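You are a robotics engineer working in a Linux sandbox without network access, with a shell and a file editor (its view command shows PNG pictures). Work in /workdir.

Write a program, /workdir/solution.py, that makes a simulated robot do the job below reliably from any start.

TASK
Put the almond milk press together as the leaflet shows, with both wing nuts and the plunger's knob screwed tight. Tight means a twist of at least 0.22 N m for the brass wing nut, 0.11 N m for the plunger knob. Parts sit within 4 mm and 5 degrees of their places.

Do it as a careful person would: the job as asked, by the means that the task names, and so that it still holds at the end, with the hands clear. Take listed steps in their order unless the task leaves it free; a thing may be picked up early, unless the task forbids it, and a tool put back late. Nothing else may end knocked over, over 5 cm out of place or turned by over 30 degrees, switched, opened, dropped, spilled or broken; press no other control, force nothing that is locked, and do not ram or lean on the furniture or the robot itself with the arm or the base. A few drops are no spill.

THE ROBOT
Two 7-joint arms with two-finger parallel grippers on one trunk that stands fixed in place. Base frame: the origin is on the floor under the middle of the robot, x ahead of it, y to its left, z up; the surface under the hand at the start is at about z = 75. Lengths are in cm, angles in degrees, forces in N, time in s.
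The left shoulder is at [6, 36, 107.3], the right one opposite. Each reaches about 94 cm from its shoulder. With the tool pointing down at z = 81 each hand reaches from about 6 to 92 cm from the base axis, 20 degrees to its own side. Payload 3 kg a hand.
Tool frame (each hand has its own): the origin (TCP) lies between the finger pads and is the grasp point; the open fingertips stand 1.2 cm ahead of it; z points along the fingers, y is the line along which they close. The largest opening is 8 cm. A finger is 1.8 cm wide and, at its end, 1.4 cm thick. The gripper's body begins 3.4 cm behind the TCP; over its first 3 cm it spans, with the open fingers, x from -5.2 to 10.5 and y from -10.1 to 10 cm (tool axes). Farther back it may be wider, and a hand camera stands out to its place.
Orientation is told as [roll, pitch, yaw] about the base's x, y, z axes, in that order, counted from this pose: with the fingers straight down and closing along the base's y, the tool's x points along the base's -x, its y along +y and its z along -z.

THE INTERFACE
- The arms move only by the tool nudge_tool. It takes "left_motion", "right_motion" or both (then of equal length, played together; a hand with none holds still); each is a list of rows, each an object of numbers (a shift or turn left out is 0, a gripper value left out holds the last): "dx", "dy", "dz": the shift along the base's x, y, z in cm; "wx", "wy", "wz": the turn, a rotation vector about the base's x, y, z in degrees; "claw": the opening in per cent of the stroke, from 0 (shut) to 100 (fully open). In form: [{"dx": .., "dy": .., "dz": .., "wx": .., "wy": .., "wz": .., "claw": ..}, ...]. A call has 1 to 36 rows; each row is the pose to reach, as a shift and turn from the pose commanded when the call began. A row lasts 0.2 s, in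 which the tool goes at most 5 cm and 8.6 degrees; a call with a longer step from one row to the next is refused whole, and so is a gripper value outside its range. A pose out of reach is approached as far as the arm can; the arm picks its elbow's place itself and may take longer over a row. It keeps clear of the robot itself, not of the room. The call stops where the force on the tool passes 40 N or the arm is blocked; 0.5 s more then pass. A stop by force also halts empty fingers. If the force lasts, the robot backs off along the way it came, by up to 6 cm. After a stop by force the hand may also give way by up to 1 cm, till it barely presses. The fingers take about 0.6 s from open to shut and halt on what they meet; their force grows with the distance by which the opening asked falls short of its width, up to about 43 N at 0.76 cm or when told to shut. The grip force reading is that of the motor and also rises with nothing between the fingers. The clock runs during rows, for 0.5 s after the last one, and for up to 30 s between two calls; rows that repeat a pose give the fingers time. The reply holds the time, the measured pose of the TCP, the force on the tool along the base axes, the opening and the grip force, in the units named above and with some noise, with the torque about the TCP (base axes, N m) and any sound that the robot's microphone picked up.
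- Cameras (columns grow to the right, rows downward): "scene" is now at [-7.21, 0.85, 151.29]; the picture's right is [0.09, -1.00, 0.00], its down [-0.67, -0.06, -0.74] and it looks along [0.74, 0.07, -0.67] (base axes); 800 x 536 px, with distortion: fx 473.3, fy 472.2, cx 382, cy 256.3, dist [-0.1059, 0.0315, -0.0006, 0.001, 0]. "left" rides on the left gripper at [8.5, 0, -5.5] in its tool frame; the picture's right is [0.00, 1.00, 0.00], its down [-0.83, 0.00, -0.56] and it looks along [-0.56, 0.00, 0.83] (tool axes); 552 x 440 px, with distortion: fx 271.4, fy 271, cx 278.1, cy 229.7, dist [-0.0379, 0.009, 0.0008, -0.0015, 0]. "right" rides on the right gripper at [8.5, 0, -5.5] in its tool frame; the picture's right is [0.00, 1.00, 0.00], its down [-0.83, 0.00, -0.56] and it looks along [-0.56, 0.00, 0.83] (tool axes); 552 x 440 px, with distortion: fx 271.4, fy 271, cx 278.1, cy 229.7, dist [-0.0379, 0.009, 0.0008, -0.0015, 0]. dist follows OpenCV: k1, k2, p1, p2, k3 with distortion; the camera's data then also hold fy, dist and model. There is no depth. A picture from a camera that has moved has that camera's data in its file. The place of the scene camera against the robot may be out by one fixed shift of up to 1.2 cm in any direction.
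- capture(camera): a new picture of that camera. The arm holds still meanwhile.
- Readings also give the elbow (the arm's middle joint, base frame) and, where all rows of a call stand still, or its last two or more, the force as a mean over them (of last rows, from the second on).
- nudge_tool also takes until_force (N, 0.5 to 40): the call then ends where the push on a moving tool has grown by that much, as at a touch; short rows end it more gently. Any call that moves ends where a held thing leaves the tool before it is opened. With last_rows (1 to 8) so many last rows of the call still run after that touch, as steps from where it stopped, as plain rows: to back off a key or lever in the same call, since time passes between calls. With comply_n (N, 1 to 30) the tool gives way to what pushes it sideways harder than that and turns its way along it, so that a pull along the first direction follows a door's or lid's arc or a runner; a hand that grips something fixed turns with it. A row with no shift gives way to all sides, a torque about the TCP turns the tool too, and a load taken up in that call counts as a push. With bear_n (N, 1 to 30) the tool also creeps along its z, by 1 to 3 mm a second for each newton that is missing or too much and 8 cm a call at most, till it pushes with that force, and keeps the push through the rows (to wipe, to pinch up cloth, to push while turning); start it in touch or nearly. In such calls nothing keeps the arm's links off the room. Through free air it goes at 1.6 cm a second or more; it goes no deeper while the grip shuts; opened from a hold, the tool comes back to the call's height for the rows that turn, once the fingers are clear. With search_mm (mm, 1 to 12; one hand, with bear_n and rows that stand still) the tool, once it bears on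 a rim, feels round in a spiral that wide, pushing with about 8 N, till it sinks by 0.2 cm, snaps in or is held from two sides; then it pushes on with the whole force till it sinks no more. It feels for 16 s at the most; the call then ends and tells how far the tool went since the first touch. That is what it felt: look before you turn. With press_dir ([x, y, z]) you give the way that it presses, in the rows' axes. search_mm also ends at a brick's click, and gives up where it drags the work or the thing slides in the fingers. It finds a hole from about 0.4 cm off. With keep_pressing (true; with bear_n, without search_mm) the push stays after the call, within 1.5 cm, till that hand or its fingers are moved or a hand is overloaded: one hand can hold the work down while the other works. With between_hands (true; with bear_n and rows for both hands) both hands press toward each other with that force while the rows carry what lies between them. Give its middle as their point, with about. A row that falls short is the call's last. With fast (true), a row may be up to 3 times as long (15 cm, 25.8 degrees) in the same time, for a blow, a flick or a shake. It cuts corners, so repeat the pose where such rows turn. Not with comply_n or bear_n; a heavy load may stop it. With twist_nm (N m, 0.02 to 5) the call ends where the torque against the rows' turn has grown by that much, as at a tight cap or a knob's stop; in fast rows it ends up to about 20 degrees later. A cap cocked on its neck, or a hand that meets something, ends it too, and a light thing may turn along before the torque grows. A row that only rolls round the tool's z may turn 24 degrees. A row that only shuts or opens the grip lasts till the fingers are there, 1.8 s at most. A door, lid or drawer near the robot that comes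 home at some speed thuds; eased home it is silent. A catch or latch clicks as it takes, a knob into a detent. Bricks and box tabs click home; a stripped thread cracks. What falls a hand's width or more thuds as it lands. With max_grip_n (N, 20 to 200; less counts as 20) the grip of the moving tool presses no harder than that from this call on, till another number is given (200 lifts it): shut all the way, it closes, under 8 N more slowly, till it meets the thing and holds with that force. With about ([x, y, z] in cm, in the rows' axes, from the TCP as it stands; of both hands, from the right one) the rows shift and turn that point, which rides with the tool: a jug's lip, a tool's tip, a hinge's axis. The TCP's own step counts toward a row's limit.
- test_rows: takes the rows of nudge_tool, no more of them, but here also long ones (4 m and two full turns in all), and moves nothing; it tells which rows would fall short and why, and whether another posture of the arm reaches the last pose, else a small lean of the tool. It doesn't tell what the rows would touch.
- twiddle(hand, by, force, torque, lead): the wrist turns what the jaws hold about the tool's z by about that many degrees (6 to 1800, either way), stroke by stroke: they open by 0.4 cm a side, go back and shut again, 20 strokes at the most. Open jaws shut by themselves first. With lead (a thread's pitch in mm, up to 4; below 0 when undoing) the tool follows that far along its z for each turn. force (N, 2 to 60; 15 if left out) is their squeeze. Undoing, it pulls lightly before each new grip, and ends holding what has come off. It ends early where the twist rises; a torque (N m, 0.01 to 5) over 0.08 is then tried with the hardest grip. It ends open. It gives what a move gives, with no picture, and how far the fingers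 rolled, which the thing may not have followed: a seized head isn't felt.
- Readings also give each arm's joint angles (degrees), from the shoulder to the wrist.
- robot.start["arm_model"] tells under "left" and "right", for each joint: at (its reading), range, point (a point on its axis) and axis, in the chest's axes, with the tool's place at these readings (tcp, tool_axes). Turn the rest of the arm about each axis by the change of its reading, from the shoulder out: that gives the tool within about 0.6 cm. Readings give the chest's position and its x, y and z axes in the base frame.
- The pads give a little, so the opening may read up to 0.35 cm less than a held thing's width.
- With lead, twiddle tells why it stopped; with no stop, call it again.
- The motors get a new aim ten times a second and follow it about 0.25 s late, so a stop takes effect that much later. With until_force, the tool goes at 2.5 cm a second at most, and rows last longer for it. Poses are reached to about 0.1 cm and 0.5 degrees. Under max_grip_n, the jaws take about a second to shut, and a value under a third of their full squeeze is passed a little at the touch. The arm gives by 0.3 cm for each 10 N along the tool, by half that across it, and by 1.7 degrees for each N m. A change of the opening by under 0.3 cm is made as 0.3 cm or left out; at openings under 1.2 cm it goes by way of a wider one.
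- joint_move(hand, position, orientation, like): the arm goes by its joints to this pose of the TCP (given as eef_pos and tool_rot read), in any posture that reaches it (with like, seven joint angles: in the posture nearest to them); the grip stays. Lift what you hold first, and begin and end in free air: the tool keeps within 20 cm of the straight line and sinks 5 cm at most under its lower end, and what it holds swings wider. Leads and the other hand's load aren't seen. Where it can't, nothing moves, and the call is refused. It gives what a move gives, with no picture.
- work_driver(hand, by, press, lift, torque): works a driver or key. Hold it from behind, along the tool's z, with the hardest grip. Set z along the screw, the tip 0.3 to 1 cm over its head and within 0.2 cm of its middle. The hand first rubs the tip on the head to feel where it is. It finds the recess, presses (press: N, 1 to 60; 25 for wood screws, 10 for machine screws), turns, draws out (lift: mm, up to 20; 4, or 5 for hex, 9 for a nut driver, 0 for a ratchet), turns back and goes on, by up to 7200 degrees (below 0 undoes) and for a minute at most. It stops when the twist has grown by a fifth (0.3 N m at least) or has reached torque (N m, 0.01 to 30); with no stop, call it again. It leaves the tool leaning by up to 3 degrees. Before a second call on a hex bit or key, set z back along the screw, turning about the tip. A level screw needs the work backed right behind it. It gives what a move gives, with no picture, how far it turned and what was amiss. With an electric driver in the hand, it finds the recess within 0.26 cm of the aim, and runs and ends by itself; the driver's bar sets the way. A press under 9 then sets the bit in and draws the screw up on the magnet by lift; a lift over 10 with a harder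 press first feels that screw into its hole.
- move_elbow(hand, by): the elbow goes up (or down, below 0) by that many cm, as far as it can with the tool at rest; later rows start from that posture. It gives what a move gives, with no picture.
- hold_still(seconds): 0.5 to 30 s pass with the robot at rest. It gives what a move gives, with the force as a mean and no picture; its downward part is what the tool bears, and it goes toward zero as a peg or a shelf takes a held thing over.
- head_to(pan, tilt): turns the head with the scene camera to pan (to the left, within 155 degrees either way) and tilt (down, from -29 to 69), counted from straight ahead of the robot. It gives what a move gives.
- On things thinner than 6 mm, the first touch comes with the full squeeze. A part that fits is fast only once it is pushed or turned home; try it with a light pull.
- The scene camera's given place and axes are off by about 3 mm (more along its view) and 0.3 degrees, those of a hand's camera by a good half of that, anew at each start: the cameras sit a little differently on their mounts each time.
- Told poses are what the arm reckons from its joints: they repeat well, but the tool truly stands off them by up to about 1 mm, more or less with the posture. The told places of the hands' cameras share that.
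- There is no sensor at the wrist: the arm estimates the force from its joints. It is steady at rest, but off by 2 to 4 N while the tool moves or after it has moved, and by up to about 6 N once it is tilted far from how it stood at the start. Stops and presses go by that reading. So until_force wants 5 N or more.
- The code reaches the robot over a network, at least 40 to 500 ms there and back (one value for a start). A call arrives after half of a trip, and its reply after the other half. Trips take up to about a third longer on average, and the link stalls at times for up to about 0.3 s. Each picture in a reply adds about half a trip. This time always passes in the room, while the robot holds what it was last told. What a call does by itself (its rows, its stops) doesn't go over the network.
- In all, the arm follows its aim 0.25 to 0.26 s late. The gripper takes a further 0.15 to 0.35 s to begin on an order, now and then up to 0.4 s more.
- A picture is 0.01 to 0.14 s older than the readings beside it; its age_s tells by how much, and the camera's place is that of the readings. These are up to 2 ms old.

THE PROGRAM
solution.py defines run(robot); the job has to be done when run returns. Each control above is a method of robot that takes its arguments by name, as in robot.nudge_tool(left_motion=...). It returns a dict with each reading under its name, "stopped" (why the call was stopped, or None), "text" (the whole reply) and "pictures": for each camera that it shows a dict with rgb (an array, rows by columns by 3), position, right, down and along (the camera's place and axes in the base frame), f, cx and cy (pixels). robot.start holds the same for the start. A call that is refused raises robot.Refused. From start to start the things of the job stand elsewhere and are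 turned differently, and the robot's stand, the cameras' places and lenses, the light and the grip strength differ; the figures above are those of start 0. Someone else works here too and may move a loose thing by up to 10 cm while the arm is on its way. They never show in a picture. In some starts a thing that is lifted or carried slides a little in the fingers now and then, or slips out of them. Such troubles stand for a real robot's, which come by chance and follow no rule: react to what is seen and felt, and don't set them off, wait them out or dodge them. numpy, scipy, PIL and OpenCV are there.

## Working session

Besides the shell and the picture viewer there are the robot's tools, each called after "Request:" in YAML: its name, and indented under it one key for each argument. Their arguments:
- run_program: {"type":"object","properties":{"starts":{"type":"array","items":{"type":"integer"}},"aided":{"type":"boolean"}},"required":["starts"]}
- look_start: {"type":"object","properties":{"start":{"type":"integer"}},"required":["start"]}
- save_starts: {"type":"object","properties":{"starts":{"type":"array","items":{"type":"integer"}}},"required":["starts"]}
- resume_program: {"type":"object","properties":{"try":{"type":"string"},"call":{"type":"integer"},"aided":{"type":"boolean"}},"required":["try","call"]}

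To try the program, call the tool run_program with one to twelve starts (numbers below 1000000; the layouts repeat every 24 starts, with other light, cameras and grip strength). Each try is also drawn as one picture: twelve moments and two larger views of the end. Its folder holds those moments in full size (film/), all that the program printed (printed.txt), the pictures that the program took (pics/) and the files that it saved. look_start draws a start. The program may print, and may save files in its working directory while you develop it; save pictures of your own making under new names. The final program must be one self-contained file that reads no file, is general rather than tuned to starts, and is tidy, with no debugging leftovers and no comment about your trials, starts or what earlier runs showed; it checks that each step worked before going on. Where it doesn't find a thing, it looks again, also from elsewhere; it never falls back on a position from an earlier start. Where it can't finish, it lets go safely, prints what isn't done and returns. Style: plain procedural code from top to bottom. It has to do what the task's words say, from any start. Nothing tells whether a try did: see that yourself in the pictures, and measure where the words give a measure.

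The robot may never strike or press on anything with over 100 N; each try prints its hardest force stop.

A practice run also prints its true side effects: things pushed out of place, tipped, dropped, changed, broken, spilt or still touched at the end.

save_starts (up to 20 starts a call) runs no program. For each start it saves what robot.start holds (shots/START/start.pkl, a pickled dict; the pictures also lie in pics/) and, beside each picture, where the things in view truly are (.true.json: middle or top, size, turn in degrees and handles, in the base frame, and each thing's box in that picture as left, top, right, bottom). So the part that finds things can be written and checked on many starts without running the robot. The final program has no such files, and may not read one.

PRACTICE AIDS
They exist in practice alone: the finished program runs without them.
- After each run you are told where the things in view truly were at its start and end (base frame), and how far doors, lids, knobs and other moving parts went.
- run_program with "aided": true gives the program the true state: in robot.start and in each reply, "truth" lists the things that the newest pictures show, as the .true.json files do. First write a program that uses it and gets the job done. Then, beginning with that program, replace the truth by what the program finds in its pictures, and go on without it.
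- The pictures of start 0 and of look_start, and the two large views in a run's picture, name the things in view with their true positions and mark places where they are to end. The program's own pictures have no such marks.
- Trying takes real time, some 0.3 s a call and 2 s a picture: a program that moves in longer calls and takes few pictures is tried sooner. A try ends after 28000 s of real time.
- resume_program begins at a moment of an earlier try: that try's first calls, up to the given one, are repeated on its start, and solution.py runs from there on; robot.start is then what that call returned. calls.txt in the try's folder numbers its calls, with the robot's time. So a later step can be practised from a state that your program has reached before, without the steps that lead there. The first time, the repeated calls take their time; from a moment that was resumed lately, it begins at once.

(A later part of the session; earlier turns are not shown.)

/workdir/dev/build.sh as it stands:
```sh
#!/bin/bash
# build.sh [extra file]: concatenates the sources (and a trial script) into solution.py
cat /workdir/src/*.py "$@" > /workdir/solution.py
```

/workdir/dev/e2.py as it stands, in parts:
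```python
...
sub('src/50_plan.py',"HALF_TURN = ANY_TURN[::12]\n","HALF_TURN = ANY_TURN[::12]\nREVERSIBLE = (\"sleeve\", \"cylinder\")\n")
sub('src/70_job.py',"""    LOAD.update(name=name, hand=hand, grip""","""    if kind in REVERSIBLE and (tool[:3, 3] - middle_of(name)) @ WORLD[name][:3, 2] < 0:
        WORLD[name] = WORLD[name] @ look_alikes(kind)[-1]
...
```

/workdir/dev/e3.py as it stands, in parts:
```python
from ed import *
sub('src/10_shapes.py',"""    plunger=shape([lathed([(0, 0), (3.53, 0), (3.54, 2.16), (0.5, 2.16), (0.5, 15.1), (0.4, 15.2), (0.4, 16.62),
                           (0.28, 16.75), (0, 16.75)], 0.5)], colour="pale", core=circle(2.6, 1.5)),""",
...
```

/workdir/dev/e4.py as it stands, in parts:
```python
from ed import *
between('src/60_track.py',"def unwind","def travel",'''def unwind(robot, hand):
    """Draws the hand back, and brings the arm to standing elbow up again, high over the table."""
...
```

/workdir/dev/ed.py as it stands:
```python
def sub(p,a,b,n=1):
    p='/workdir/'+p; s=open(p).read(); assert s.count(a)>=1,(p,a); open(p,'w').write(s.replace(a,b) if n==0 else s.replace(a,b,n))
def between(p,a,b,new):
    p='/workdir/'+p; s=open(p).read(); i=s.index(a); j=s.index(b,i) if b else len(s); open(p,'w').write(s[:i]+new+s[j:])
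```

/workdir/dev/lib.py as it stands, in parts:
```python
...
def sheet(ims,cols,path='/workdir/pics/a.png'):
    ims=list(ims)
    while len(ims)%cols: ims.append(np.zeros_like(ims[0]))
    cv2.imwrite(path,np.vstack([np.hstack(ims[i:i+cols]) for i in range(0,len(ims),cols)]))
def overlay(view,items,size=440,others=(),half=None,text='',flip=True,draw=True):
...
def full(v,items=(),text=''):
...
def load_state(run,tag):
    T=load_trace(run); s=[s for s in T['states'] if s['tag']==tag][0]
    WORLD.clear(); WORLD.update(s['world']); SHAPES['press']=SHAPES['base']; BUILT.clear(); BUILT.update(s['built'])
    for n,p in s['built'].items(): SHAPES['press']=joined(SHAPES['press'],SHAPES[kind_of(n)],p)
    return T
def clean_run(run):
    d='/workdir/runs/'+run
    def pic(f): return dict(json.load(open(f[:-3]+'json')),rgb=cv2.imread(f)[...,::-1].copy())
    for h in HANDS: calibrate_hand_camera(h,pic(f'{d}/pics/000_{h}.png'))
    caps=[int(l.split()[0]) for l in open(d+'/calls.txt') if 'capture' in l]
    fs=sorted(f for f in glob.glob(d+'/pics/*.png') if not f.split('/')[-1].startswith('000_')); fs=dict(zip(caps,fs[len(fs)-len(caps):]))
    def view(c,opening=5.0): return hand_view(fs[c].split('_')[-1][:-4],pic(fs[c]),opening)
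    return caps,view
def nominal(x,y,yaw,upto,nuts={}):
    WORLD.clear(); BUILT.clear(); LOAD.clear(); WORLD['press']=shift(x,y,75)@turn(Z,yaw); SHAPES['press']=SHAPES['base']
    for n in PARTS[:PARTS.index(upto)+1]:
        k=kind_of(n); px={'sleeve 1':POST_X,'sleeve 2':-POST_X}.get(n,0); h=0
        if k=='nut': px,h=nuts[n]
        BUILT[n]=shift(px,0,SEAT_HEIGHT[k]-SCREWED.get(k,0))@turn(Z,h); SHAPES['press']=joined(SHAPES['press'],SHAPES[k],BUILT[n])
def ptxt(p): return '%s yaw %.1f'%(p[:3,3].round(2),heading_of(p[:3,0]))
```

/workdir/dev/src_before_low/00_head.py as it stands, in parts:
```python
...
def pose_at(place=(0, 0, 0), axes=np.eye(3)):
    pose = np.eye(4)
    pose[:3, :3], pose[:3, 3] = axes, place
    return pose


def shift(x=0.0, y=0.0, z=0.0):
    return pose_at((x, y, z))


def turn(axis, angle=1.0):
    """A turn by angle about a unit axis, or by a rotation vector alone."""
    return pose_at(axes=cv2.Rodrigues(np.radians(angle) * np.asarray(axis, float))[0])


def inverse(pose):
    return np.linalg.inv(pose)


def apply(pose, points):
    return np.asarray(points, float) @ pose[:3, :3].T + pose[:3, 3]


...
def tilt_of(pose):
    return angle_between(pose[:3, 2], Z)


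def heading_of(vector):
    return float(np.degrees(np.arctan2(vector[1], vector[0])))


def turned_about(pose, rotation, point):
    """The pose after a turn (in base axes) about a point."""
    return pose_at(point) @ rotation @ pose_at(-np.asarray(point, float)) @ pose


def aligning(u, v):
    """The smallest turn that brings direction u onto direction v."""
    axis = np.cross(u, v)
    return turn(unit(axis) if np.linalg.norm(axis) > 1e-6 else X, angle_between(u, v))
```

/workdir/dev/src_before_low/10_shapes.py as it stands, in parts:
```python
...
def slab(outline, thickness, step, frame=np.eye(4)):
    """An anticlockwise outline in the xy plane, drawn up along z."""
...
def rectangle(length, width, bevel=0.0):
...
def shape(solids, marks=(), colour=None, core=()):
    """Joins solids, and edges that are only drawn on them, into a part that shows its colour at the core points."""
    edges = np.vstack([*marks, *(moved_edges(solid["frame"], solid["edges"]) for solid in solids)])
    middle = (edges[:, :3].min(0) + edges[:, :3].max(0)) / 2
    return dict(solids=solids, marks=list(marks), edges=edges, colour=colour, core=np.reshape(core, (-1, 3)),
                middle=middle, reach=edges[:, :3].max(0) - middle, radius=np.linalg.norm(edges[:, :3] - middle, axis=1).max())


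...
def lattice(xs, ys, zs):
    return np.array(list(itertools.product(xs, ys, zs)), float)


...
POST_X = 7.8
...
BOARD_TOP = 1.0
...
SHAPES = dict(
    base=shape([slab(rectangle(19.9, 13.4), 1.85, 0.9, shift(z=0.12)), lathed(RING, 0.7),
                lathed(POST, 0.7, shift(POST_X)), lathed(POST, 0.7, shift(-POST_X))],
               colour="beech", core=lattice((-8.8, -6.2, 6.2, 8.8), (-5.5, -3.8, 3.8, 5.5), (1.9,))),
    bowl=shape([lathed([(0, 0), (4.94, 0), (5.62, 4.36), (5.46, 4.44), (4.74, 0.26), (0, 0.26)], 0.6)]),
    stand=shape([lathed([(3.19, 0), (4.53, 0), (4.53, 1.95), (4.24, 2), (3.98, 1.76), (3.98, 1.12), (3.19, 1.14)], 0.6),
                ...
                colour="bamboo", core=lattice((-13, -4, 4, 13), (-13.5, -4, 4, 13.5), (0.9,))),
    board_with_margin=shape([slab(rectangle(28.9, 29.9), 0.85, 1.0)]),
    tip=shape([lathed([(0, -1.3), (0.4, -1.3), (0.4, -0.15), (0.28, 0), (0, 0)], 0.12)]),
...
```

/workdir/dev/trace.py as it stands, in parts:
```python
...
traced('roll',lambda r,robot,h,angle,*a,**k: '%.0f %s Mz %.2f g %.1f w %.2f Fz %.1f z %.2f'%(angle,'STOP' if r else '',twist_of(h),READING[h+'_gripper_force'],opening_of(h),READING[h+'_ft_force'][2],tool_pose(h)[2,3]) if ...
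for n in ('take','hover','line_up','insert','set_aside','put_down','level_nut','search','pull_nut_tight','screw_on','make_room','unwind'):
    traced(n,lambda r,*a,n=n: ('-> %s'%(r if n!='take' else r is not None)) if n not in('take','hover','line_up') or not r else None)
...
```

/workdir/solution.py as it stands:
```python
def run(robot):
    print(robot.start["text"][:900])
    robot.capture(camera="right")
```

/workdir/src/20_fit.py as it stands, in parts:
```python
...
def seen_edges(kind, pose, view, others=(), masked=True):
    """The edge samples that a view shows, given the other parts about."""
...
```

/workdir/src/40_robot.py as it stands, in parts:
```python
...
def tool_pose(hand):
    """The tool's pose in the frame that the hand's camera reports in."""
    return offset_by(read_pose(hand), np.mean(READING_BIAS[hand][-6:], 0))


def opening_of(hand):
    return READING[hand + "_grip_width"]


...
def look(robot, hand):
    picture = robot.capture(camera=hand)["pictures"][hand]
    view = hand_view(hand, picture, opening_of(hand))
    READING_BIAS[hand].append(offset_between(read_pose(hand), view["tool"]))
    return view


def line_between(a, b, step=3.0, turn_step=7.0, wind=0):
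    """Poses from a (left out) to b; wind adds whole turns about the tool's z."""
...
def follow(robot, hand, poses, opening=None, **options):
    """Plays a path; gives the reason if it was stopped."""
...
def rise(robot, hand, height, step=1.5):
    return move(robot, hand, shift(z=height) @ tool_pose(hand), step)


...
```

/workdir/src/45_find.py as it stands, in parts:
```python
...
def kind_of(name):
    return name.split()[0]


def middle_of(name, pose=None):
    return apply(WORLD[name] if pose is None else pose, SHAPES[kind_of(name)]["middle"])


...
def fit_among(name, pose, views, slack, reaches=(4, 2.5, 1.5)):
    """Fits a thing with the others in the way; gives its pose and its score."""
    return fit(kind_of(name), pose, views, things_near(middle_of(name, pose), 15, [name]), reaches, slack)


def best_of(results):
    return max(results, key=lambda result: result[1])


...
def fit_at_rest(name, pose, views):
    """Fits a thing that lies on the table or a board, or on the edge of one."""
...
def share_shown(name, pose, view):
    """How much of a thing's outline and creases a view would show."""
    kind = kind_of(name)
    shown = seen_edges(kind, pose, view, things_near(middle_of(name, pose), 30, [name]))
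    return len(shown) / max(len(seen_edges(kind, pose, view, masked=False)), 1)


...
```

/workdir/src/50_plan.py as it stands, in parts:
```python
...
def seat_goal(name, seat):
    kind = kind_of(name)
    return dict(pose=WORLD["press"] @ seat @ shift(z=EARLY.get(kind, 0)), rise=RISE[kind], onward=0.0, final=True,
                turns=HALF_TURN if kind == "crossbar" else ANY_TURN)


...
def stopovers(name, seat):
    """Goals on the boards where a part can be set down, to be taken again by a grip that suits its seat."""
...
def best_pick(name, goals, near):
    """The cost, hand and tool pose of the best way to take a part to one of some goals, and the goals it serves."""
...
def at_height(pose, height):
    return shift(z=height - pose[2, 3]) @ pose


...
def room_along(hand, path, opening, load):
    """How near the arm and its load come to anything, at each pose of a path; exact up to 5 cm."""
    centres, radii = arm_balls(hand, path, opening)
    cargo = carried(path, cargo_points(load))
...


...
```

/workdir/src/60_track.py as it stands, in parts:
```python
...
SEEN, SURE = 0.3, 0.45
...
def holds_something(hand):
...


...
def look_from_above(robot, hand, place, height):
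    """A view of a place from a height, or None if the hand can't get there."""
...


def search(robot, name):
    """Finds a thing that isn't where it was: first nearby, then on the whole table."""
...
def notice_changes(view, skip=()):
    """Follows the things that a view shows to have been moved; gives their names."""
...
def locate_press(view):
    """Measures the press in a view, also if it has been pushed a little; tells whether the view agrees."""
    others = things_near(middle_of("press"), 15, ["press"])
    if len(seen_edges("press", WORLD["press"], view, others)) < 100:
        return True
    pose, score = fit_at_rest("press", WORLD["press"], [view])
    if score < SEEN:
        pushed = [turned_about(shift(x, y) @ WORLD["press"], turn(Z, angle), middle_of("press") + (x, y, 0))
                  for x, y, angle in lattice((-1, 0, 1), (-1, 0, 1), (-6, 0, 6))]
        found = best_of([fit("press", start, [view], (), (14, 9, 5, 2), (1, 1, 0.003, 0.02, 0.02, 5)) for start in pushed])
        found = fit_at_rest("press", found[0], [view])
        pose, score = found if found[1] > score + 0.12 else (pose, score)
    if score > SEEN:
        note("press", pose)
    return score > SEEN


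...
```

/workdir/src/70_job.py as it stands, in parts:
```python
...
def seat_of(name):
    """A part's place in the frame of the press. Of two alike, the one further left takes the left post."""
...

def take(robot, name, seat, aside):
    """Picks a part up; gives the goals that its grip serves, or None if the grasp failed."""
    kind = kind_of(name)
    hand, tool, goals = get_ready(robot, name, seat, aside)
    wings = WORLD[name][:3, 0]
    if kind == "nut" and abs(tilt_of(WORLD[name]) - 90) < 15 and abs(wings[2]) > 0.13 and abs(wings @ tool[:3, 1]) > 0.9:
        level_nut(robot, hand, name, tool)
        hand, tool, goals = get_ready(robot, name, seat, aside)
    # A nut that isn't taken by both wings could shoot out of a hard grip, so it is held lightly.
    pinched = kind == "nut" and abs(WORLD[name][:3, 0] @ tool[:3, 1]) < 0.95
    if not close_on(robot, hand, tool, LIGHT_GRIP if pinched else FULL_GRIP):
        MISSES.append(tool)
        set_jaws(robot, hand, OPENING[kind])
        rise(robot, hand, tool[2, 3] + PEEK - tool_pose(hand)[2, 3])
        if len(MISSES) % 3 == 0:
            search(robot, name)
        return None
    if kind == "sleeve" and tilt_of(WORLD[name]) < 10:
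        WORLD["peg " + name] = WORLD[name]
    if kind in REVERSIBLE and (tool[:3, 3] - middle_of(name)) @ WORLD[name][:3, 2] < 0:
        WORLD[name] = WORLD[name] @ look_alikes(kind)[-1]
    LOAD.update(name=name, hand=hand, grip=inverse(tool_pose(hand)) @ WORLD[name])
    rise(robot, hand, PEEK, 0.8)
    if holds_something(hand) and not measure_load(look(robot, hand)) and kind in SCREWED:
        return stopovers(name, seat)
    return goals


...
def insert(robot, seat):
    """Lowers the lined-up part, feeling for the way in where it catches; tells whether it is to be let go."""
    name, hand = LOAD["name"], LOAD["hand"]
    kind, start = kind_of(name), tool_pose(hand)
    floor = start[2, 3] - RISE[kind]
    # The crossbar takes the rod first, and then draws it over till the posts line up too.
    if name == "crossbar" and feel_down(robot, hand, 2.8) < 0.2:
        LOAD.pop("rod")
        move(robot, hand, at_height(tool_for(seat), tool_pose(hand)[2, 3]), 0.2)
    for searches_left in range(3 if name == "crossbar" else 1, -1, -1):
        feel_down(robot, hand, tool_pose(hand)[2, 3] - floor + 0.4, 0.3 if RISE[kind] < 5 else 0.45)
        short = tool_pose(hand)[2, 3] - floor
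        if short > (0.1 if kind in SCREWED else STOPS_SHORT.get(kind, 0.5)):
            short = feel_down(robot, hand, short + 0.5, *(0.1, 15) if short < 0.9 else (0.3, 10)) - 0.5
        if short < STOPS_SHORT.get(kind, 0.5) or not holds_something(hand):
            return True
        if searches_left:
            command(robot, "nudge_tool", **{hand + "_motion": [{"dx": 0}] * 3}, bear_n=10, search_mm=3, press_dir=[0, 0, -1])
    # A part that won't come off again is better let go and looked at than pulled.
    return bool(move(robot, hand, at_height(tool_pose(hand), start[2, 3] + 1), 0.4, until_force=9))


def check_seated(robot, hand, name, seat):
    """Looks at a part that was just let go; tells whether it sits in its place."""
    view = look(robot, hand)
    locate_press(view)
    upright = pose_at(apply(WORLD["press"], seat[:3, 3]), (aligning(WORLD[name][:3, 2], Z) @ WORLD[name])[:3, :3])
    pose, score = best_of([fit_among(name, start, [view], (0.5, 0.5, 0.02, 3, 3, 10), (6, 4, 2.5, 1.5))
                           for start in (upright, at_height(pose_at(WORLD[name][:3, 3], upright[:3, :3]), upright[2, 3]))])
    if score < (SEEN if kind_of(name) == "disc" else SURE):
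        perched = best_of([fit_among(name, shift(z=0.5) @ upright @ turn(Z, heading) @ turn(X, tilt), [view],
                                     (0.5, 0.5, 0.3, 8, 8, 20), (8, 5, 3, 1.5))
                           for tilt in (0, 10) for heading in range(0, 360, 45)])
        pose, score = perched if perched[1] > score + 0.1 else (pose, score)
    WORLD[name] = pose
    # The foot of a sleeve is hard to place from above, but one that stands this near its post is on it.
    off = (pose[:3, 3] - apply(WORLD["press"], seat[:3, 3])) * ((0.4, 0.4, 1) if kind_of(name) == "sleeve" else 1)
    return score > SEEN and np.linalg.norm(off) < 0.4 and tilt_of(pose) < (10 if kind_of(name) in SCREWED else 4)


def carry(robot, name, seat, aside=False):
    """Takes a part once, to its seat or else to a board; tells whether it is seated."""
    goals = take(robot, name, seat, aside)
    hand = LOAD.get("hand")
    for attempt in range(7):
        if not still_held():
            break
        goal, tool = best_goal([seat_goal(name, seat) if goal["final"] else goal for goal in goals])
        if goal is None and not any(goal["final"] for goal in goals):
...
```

```bash
cd /workdir; cat > dev/t15.py <<'E'
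exec(open('/workdir/dev/lib.py').read())
caps,view=clean_run('039_start108')
for start in ((70.24,-4.98,88.0),(70.3,-4.95,87.7)):
    nominal(*start,'crossbar')
    WORLD['leaflet']=shift(97.1-8.5,-5.7,75); 
    WORLD['nut 1']=WORLD['press']@shift(POST_X,0,17.35)
    v=view(355); print(355,fit_at_rest('press',WORLD['press'],[v])[1],notice_changes(v,['nut 1']),locate_press(v),ptxt(WORLD['press']))
    p=WORLD['press']; nominal(p[0,3],p[1,3],heading_of(p[:3,0]),'nut 1',{'nut 1':(POST_X,-54-81)}); WORLD['leaflet']=shift(97.1-8.5,-5.7,75)
    for c,o in ((359,5),(389,3.6),(392,3.6),(399,5)):
        v=view(c,o); print(c,len(seen_edges('press',WORLD['press'],v)),round(share_shown('press',WORLD['press'],v),2),round(fit_at_rest('press',WORLD['press'],[v])[1],2),notice_changes(v),ptxt(WORLD['press']),locate_press(v) if c>359 else '',ptxt(WORLD['press']))
nominal(69.6,-5.1,81.3,'nut 1',{'nut 1':(POST_X,-54-81)})
ims=[]
for c,o in ((355,5),(389,3.6),(392,3.6)):
    v=view(c,o); ims.append(full(v,[('press',WORLD['press'])],str(c))); print(c,v['tool'][:3,3].round(2))
sheet(ims,3)
E
python3 dev/t15.py
grep -h -A1 -E "feel_down of 1\.(6|4)" runs/03[4-7]*/trace.txt | grep feel_down | awk '{print $5, $7}' | python3 -c "
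import sys,collections
d=collections.defaultdict(list)
for l in sys.stdin:
    a,b=l.split(); d[round(float(a),1)].append(float(b))
for k,v in d.items(): print(k,len(v),sorted(v)[:8],sorted(v)[len(v)//2],sorted(v)[-8:])"
```

```text
355 0.301600421113987 [] True [70.21 -5.   75.  ] yaw 86.8
359 616 0.79 0.21 [] [70.21 -5.   75.  ] yaw 86.8  [70.21 -5.   75.  ] yaw 86.8
389 352 0.53 0.22 [] [70.21 -5.   75.  ] yaw 86.8 True [69.57 -5.13 75.  ] yaw 81.4
392 365 0.55 0.49 [] [69.57 -5.13 75.  ] yaw 81.4 True [69.55 -5.18 75.  ] yaw 81.5
399 406 0.61 0.51 [] [69.55 -5.18 75.  ] yaw 81.5 True [69.57 -5.18 75.  ] yaw 81.3
355 0.29305012474567144 ['press'] True [69.49 -5.1  75.  ] yaw 81.2
359 605 0.8 0.61 [] [69.49 -5.1  75.  ] yaw 81.2  [69.49 -5.1  75.  ] yaw 81.2
389 350 0.52 0.48 [] [69.49 -5.1  75.  ] yaw 81.2 True [69.57 -5.12 75.  ] yaw 81.4
392 365 0.55 0.49 [] [69.57 -5.12 75.  ] yaw 81.4 True [69.55 -5.18 75.  ] yaw 81.5
399 406 0.61 0.51 [] [69.55 -5.18 75.  ] yaw 81.5 True [69.57 -5.18 75.  ] yaw 81.3
355 [70.45  2.85 97.93]
389 [ 69.99 -13.69  97.31]
392 [ 69.88 -13.83  94.5 ]
1.4 59 [0.22, 0.24, 0.26, 0.27, 0.27, 0.32, 0.32, 0.32] 0.39 [0.59, 0.71, 0.73, 0.77, 0.86, 0.87, 0.89, 0.9]
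1.6 63 [0.18, 0.27, 0.32, 0.32, 0.34, 0.37, 0.38, 0.38] 0.5 [1.02, 1.05, 1.07, 1.1, 1.15, 1.2, 1.59, 1.6]
```

View /workdir/pics/a.png

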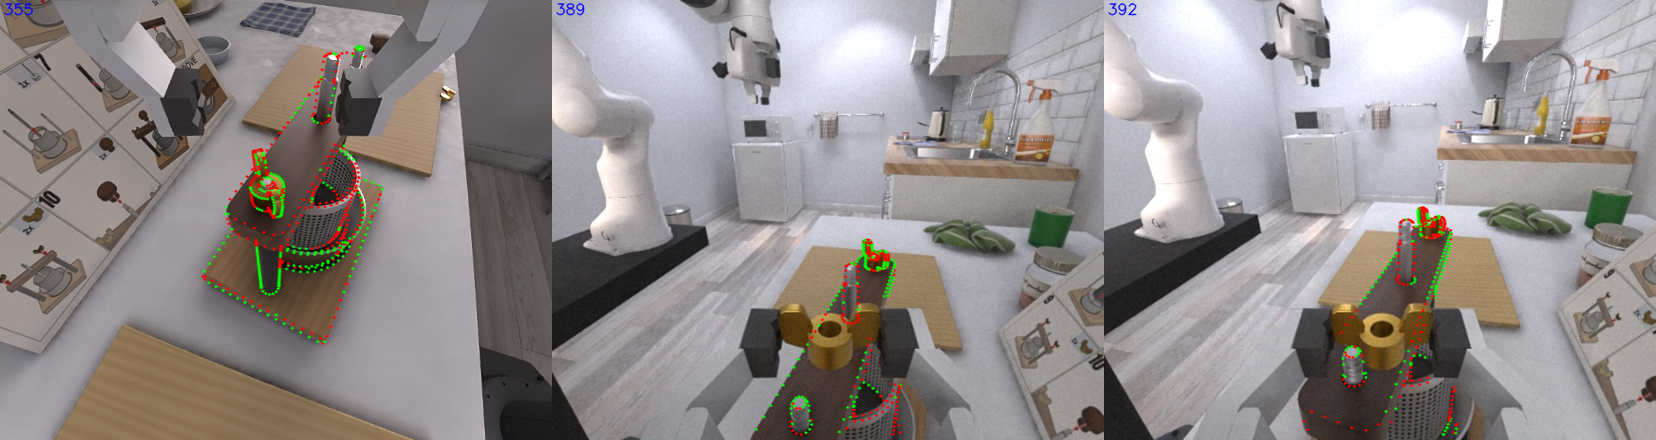

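```bash
cd /workdir; cat > dev/t15.py <<'E'
exec(open('/workdir/dev/lib.py').read())
caps,view=clean_run('039_start101')
ims=[]
for c,o in ((358,5),(365,5),(368,5)):
  for hd in (101,96,106):
    nominal(63.4,-5.7,85,'nut 1',{'nut 1':(-POST_X,-158-85)}); WORLD['leaflet']=shift(83.6,-5.7,75)
    v=view(c,o); globals()['look']=lambda *a: v
    seat=shift(POST_X,0,17.35); WORLD['nut 2']=shift(64.08,2.07,92.35)@turn(Z,hd)
    r=check_seated(None,'right','nut 2',seat); p=WORLD['nut 2']
    print(c,hd,r,ptxt(WORLD['press']),ptxt(p),round(tilt_of(p),1),(p[:3,3]-apply(WORLD['press'],seat[:3,3])).round(2),round(fit_among('nut 2',p,[v],(0.01,)*3+(0.1,)*3,(1.5,))[1],2))
  ims.append(overlay(v,[('nut',p)],text=str(c)))
v=view(351,1.7); ims.append(overlay(v,[('nut',shift(z=1.2)@p)],draw=False))
sheet(ims,4)
E
python3 dev/t15.py
```

```text
358 101 True [63.61 -5.75 75.  ] yaw 85.3 [64.19  2.06 92.35] yaw 101.3 0.3 [-0.06  0.03 -0.  ] 0.63
358 96 True [63.61 -5.75 75.  ] yaw 85.3 [64.19  2.06 92.35] yaw 101.3 0.4 [-0.06  0.03 -0.  ] 0.63
358 106 True [63.61 -5.75 75.  ] yaw 85.3 [64.2   2.06 92.35] yaw 101.3 0.3 [-0.06  0.03 -0.  ] 0.63
365 101 True [63.52 -5.78 75.  ] yaw 85.3 [64.15  2.05 92.35] yaw 101.7 1.1 [ 0.    0.05 -0.  ] 0.69
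365 96 True [63.52 -5.78 75.  ] yaw 85.3 [64.16  2.05 92.35] yaw 101.7 1.1 [ 0.    0.05 -0.  ] 0.7
365 106 True [63.52 -5.78 75.  ] yaw 85.3 [64.15  2.05 92.35] yaw 101.7 1.1 [ 0.    0.06 -0.  ] 0.7
368 101 True [63.54 -5.82 75.  ] yaw 85.3 [64.18  1.94 92.35] yaw 99.5 0.5 [-0.   -0.01 -0.  ] 0.59
368 96 True [63.54 -5.82 75.  ] yaw 85.3 [64.18  1.94 92.35] yaw 99.4 0.6 [-0.   -0.01 -0.  ] 0.59
368 106 True [63.54 -5.82 75.  ] yaw 85.3 [64.18  1.94 92.35] yaw 99.7 0.4 [-0.   -0.01 -0.  ] 0.59
```

View /workdir/pics/a.png

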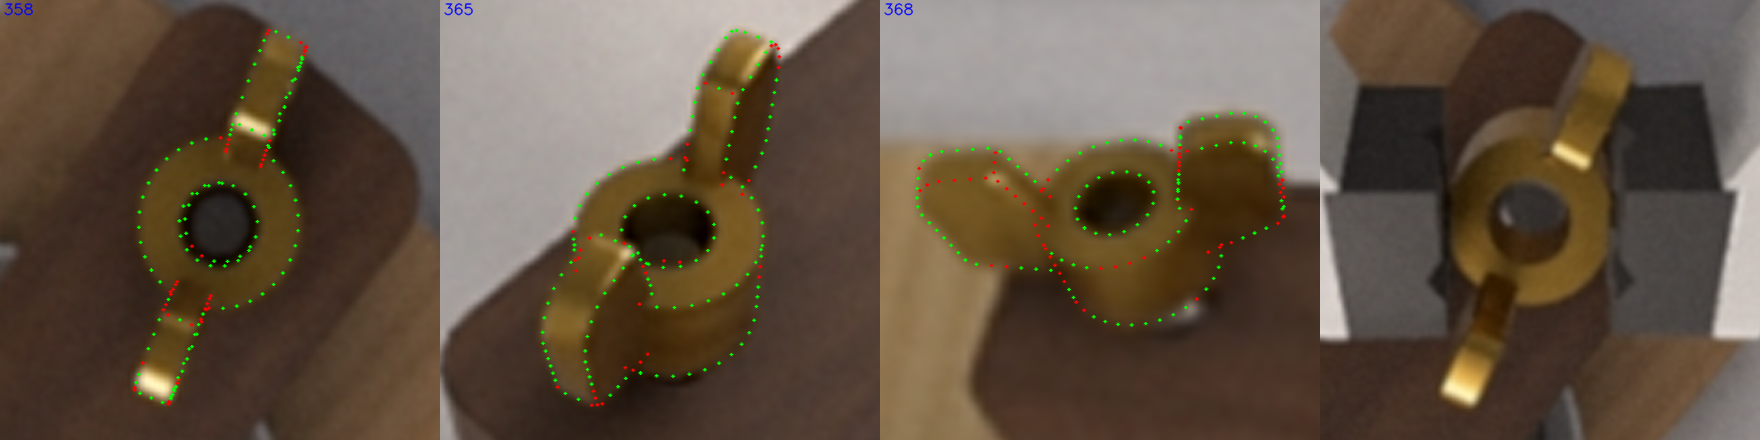

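```bash
cd /workdir; sed -i 's/for hd in (101,96,106)/for hd in (11,41,71,86,116,131,161)/; s/for c,o in ((358,5),(365,5),(368,5))/for c,o in ((358,5),)/' dev/t15.py; python3 dev/t15.py; grep -h -E "passe|40 N|overload|too (hard|great)" runs/03[3-7]*/trace.txt | head -3 | cut -c1-200; grep -h '!' runs/03[4-7]*/trace.txt | grep -v -E "joints|asked|left the tool|search_mm" | cut -c1-220 | sed 's/  */ /g' | head -12
```

```text
358 11 True [63.61 -5.75 75.  ] yaw 85.3 [64.19  2.05 92.62] yaw -78.8 0.7 [-0.06  0.02  0.27] 0.61
358 41 True [63.62 -5.75 75.  ] yaw 85.3 [64.2   2.05 92.35] yaw 38.8 0.2 [-0.05  0.03  0.  ] 0.32
358 71 True [63.61 -5.75 75.  ] yaw 85.3 [64.21  2.04 92.72] yaw 114.9 1.7 [-0.05  0.01  0.37] 0.39
358 86 True [63.61 -5.75 75.  ] yaw 85.3 [64.19  2.05 92.35] yaw 86.6 1.4 [-0.07  0.03  0.  ] 0.39
358 116 True [63.61 -5.75 75.  ] yaw 85.3 [64.2   2.05 92.35] yaw 115.1 0.2 [-0.05  0.03  0.  ] 0.37
358 131 True [63.61 -5.75 75.  ] yaw 85.3 [64.21  2.06 92.35] yaw 129.4 0.1 [-0.05  0.03  0.  ] 0.3
358 161 True [63.62 -5.75 75.  ] yaw 85.3 [64.21  2.03 92.73] yaw -65.1 2.3 [-0.05  0.01  0.38] 0.4
 272  568.3     ! left {'until_force': 6} stopped in row 11 (left hand): the force on the tool passed its limit at 40 N (the readings are from after the stop); the commanded pose is now the me [] F [2
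 343  625.4     ! left {'until_force': 6} stopped in row 11 (left hand): the force on the tool passed its limit at 40 N (the readings are from after the stop); the commanded pose is now the me [] F [-
 386  670.4      ! left {'until_force': 6} stopped in row 12 (left hand): the force on the tool passed its limit at 40 N (the readings are from after the stop); the commanded pose is now the me [] F [
 272 568.3 ! left {'until_force': 6} stopped in row 11 (left hand): the force on the tool passed its limit at 40 N (the readings are from after the stop); the commanded pose is now the me [] F [2.2, -0.3, 0.4] z 77.
 343 625.4 ! left {'until_force': 6} stopped in row 11 (left hand): the force on the tool passed its limit at 40 N (the readings are from after the stop); the commanded pose is now the me [] F [-1.8, 0.7, 0.3] z 77.
 386 670.4 ! left {'until_force': 6} stopped in row 12 (left hand): the force on the tool passed its limit at 40 N (the readings are from after the stop); the commanded pose is now the me [] F [-1.0, 0.2, -1.8] z 7
```

```bash
cd /workdir; for s in 100 102; do awk '$1>=150' runs/039_start$s/calls.txt | python3 -c "
import sys
L=[l.split() for l in sys.stdin]; out=[]; run=[]
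for a,b in zip(L,L[1:]):
    if b[3]=='capture':
        out.append((' '.join(run) if len(run)<14 else '..%d..'%len(run))+' [%s]'%b[0]); run=[]
    else: run.append('%.1f'%(float(b[1])-float(a[1]))+('' if b[3]=='nudge_tool' else b[3][0]))
print(' '.join(out))"; echo; done
```

```text
2.0 [152] 1.0 0.8 0.8 5.0 4.6 2.0 1.1 [160] 6.0 0.8 3.7 [164] 2.1 [166] 1.7 0.8 0.8 3.2 1.4 1.6 [173] 3.5 [175] 1.4 2.0 [178] 1.0 0.8 0.8 1.6 1.4 12.9 4.8 1.4 1.2 [188] 3.7 [190] 1.9 [192] 1.0 0.8 0.8 3.2 1.9 1.5 [199] 5.4 [201] 2.2 2.0 [204] ..14.. [219] 15.3 [221] 2.5 [223] 5.8 0.8 0.8 3.2 1.4 1.6 [230] 2.5 0.9 4.6 1.4 1.2 5.6 1.4 [238] 3.2 0.8 0.8 3.2 1.1 1.6 [245] 11.3 0.8 4.4 1.3 1.4 2.0 [252] 2.7 [254] 2.7 0.8 0.8 3.8 1.8 1.6 [261] 5.5 3.8 [264] 1.6 1.9 [267] 1.0 0.8 0.8 2.3 1.4 1.2 [274] 5.1 2.0 1.0 [278] ..120.. [399] 6.1 0.8 5.4 1.0 [404] 3.0 [406] 3.7 0.8 0.8 3.1 2.0 1.5 [413] 5.6 3.6 [416] 2.2 1.9 [419] 1.2 0.8 0.8 2.4 2.2 1.8 1.2 [427] 5.4 1.6 1.0 [431] ..104.. [536] 6.6 [538] 1.9 [540] 2.1 0.8 0.8 3.2 1.9 1.6 [547] 4.7 [549] 1.7 2.0 [552] 1.1 0.8 0.8 2.6 1.4 1.1 [559] 2.0 0.8 [562] ..73.. [636]

0.9 0.9 5.1 4.8 1.5 1.3 [157] 6.1 2.1 0.9 3.6 [162] 2.2 [164] 2.0 0.9 0.9 3.3 1.6 1.7 [171] 3.6 [173] 1.6 2.1 [176] 1.3 1.0 5.1 4.7 1.5 1.4 [183] 3.8 [185] 2.1 [187] 1.2 0.9 0.9 3.3 2.1 1.6 2.3h 3.3 0.9 [197] 2.6 0.9 [200] 3.6 [202] 2.8 [204] 1.2 0.9 0.9 3.4 2.0 1.7 [211] 4.6 [213] 2.3 2.1 [216] 1.1 0.9 1.0 3.3 0.9 3.7 1.3 1.4 [225] 14.3 [227] 2.5 [229] 4.1 1.0 0.9 3.3 2.9 1.8 [236] 15.8 1.9 1.0 3.9 1.5 1.3 3.7 [244] 3.7 [246] 2.6 0.9 1.0 3.5 2.1 1.7 [253] 5.5 3.2 [256] 1.8 2.1 [259] 1.2 2.5 1.5 1.4 [264] 5.5 2.1 1.1 [268] ..92.. [361] 6.4 0.9 3.1 [365] 3.2 [367] 3.4 0.9 0.9 3.4 1.8 1.4 2.2h 3.3 1.0 [377] 2.6 0.9 [380] 1.9 0.9 3.2 0.9 3.1 [386]  [387] 2.6 [389]  [390] 3.1 [392]  [393] 2.7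 [395]  [396]
```

```bash
cd /workdir; python3 - <<'E'
import glob,re,collections
C=collections.Counter(); picks=collections.Counter()
for d in sorted(glob.glob('/workdir/runs/03[2-7]*')):
    try: L=open(d+'/trace.txt').read().split('\n')
    except Exception: continue
    part=''
    for i,l in enumerate(L):
        m=re.search(r'best_pick (\w+)',l)
        if m: part=m[1]
        if 'left the tool' in l and float(l.split()[-1])!=93.54:
            prev=L[i-1].split()[2]; nxt=L[i+1].split()[2]; row=re.search(r'row (\d+)',l)
            C[part,prev]+=1
            if part in('nut','knob'): print(d[-11:],part,prev,nxt,'row',row and row[1],'z',l.split()[-1])
print(C)
E
```

```text
032_start32 nut best_goal cross_over row 9 z 100.69
032_start33 nut best_goal cross_over row 16 z 101.79
032_start42 knob best_pick find row 5 z 81.16
032_start43 nut best_pick find row 5 z 81.31
032_start43 nut best_goal cross_over row 16 z 108.03
032_start43 nut best_goal cross_over row 7 z 81.19
032_start44 knob best_goal cross_over row 9 z 101.39
032_start47 nut best_pick find row 5 z 80.41
032_start47 knob best_goal cross_over row 8 z 101.36
034_start32 nut best_goal set_aside row 17 z 77.57
034_start37 nut best_goal cross_over row 5 z 90.72
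034_start39 nut best_pick find row 5 z 80.51
034_start47 nut roll roll row 2 z 93.4
034_start47 knob best_goal cross_over row 4 z 92.67
035_start41 nut best_goal cross_over row 5 z 91.29
035_start41 nut best_goal cross_over row 14 z 81.42
035_start41 nut set_aside cross_over row 1 z 84.43
035_start67 nut roll roll row 2 z 93.67
036_start53 nut best_pick ! row 3 z 79.37
036_start65 nut roll roll row 1 z 93.58
037_start54 nut best_pick find row 5 z 80.51
Counter({('nut', 'best_goal'): 8, ('crossbar', 'best_goal'): 7, ('sleeve', 'best_pick'): 7, ('sleeve', 'best_goal'): 6, ('plunger', 'best_goal'): 5, ('nut', 'best_pick'): 5, ('knob', 'best_goal'): 3, ('nut', 'roll'): 3, ('stand', 'best_goal'): 2, ('plunger', 'best_pick'): 1, ('knob', 'best_pick'): 1, ('stand', 'best_pick'): 1, ('disc', 'best_pick'): 1, ('disc', 'best_goal'): 1, ('nut', 'set_aside'): 1, ('bowl', 'best_goal'): 1, ('cylinder', 'best_goal'): 1})
```

```bash
cd /workdir; cat > dev/e1.py <<'E'
from ed import *
sub('src/60_track.py','''    """Measures the press in a view, also if it has been pushed a little; tells whether the view agrees."""''',
'''    """Measures the press in a view, also if it has been pushed or has turned with a nut; tells whether the view agrees."""''')
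sub('src/60_track.py','''    if score < SEEN:
        pushed = [turned_about(shift(x, y) @ WORLD["press"], turn(Z, angle), middle_of("press") + (x, y, 0))
                  for x, y, angle in lattice((-1, 0, 1), (-1, 0, 1), (-6, 0, 6))]
''','''    if score < SURE + 0.05:
        pushed = [turned_about(shift(x, y) @ WORLD["press"], turn(Z, angle), middle_of("press") + (x, y, 0))
                  for x, y, angle in lattice((-1, 0, 1), (-1, 0, 1), (-6, 0, 6))]
        pushed += [turned_about(WORLD["press"], turn(Z, angle), apply(WORLD["press"], (x, 0, 0)))
                   for x in (-POST_X, POST_X) for angle in (-4, -8, -12, -16, -20)]
''')
sub('src/70_job.py','''        short = tool_pose(hand)[2, 3] - floor
        if short > (0.1''','''        short = tool_pose(hand)[2, 3] - floor
        # A nut or the knob that meets nothing has gone past its thread.
        if kind in SCREWED and short < -0.3 and not READING["stopped"]:
            break
        if short > (0.1''')
between('src/70_job.py','def check_seated(','def carry(','''def is_seated(name, seat, views):
    """Measures a part at its seat; tells whether it sits there."""
    kind, place = kind_of(name), apply(WORLD["press"], seat[:3, 3])
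    upright = pose_at(place, (aligning(WORLD[name][:3, 2], Z) @ WORLD[name])[:3, :3])
    starts = [start @ turn(Z, heading) for start in (upright, at_height(pose_at(WORLD[name][:3, 3], upright[:3, :3]), place[2]))
              for heading in range(0, 180 if kind == "nut" else 1, 15)]
    pose, score = best_of([fit_among(name, start, views, (0.5, 0.5, 0.02, 3, 3, 10), (6, 4, 2.5, 1.5)) for start in starts])
    if score < (SEEN if kind == "disc" else SURE):
        perched = best_of([fit_among(name, shift(z=0.5) @ upright @ turn(Z, heading) @ turn(X, tilt), views,
                                     (0.5, 0.5, 0.3, 8, 8, 20), (8, 5, 3, 1.5))
                           for tilt in (0, 10) for heading in range(0, 360, 45)])
        pose, score = perched if perched[1] > score + 0.1 else (pose, score)
    WORLD[name] = pose
    # The foot of a sleeve is hard to place from above, but one that stands this near its post is on it.
    off = (pose[:3, 3] - place) * ((0.4, 0.4, 1) if kind == "sleeve" else 1)
    return score > SEEN and np.linalg.norm(off) < 0.4 and tilt_of(pose) < (10 if kind in SCREWED else 4)


def check_seated(robot, hand, name, seat):
    """Looks at a part that was just let go, if need be from a second side; tells whether it sits in its place."""
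    first = look(robot, hand)
    locate_press(first)
    if is_seated(name, seat, [first]):
        return True
    place = apply(WORLD["press"], seat[:3, 3])
    second = look_from_above(robot, hand, place, max(place[2] + 9, TABLE + 26))
    return bool(second) and locate_press(second) and is_seated(name, seat, [first, second])


''')
sub('src/10_shapes.py','slab(rectangle(28.9, 29.9), 0.85, 1.0)','slab(rectangle(28.9, 29.9), BOARD_TOP, 1.0)')
sub('src/70_job.py','''def take(robot, name, seat, aside):''','''def lift(robot, hand):
    """Lifts the held part. A nut or the knob is drawn in from the table's edge meanwhile, as it could roll off there."""
    start = tool_pose(hand)
    from_edge = apply(inverse(WORLD["leaflet"]), start[:3, 3])[0] + TABLE_EDGE
    for inward in (10 - from_edge, 6 - from_edge) if kind_of(LOAD["name"]) in SCREWED else ():
        clear = shift(z=BOARD_TOP + 0.8) @ start
        way = line_between(clear, shift(*(inward * WORLD["leaflet"][:3, 0] + PEEK * Z)) @ start, 0.8)
        if inward > 1 and room_along(hand, np.array(way), opening_of(hand), LOAD).min() > 0.5:
            return follow(robot, hand, line_between(start, clear, 0.8) + way)
    return rise(robot, hand, PEEK, 0.8)


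def take(robot, name, seat, aside):''')
sub('src/70_job.py','''    rise(robot, hand, PEEK, 0.8)
    if holds_something(hand) and not measure_load''','''    lift(robot, hand)
    if holds_something(hand) and not measure_load''')
E
cd dev; python3 e1.py; cd ..
cat > dev/t16.py <<'E'
exec(open('/workdir/dev/lib.py').read())
import os
runs={}
for r in sorted(os.listdir('/workdir/runs')):
    if r[:3] in ('034','035','036') and os.path.exists(f'/workdir/runs/{r}/trace.pkl'):
        T=pickle.load(open(f'/workdir/runs/{r}/trace.pkl','rb'))
        if len(T['states'])>=14: runs[int(r.split('start')[1])%24]=r
for lay,r in sorted(runs.items()):
    out=[]
    for name in ('stand','disc','crossbar','nut 1','nut 2','knob'):
        cs=[]
        for th in (0.85,1.0):
            SHAPES['board_with_margin']=shape([slab(rectangle(28.9, 29.9), th, 1.0)])
            load_state(r,name); seat=seat_of(name)
            c=best_pick(name,[seat_goal(name,seat)],{})[0]
            if c>9: c=best_pick(name,[seat_goal(name,seat)]+stopovers(name,seat),{})[0]
            cs.append(c)
        if abs(cs[0]-cs[1])>0.3: out.append('%s %.1f>%.1f'%(name,*cs))
    print(lay,', '.join(out),end=' | ',flush=True)
E
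export OMP_NUM_THREADS=1; timeout 560 python3 dev/t16.py & 
cat > dev/t17.py <<'E'
exec(open('/workdir/dev/lib.py').read())
caps,view=clean_run('039_start108')
nominal(70.24,-4.98,88.0,'crossbar'); WORLD['nut 1']=WORLD['press']@shift(POST_X,0,17.35); t=time.time()
print(locate_press(view(355)),ptxt(WORLD['press']),time.time()-t,file=sys.stderr)
caps,view=clean_run('039_start101'); v=view(358)
for hd in (11,41,71,86,116,131,161):
    nominal(63.6,-5.75,85.3,'nut 1',{'nut 1':(-POST_X,-158-85)}); t=time.time()
    seat=shift(POST_X,0,17.35); WORLD['nut 2']=shift(64.08,2.07,92.35)@turn(Z,hd)
    print(is_seated('nut 2',seat,[v]),ptxt(WORLD['nut 2']),round(time.time()-t,1),file=sys.stderr)
E
python3 dev/t17.py; wait
```

```text
0 nut 1 3.3>3.6, nut 2 14.1>16.7 | 1  | 2 nut 1 6.9>7.2 | 3 nut 1 3.0>3.8, nut 2 14.4>inf | 4 nut 2 3.4>3.8 | 5  | 6 nut 1 13.4>inf | 7 nut 2 3.3>4.1 | 8 nut 2 3.2>3.9 | 9  | 10 nut 1 13.5>16.9 | 11  | 12  | 13 nut 1 14.2>17.8, nut 2 13.9>inf | 14  | 15  | 16  | 17 nut 2 4.7>5.5 | 18  | 19 nut 1 3.8>4.5, nut 2 13.3>13.7 | 20 nut 1 2.9>3.3 | 23  | True [69.49 -5.1  75.  ] yaw 81.2 4.616004228591919
True [64.2   2.06 92.35] yaw 101.3 0.5
True [64.2   2.06 92.35] yaw 101.3 0.5
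True [64.2   2.06 92.35] yaw 101.3 0.5
True [64.2   2.06 92.35] yaw 101.3 0.5
True [64.2   2.06 92.35] yaw -78.7 0.5
True [64.2   2.06 92.35] yaw -78.7 0.5
True [64.2   2.06 92.35] yaw -78.7 0.5
```

```bash
cd /workdir; sed -i 's/slab(rectangle(28.9, 29.9), BOARD_TOP, 1.0)/slab(rectangle(28.9, 29.9), 0.85, 1.0)/' src/10_shapes.py; sed -i "s/for n in ('take','hover'/traced('lift',lambda r,robot,h: '%s %s'%(r,tool_pose(h)[:3,3].round(1)) if LOAD and kind_of(LOAD['name']) in SCREWED else None)\nfor n in ('take','hover'/" dev/trace.py; dev/build.sh dev/trace.py; python3 -c "import solution"; rm -rf __pycache__
```

```text
(no output)
```

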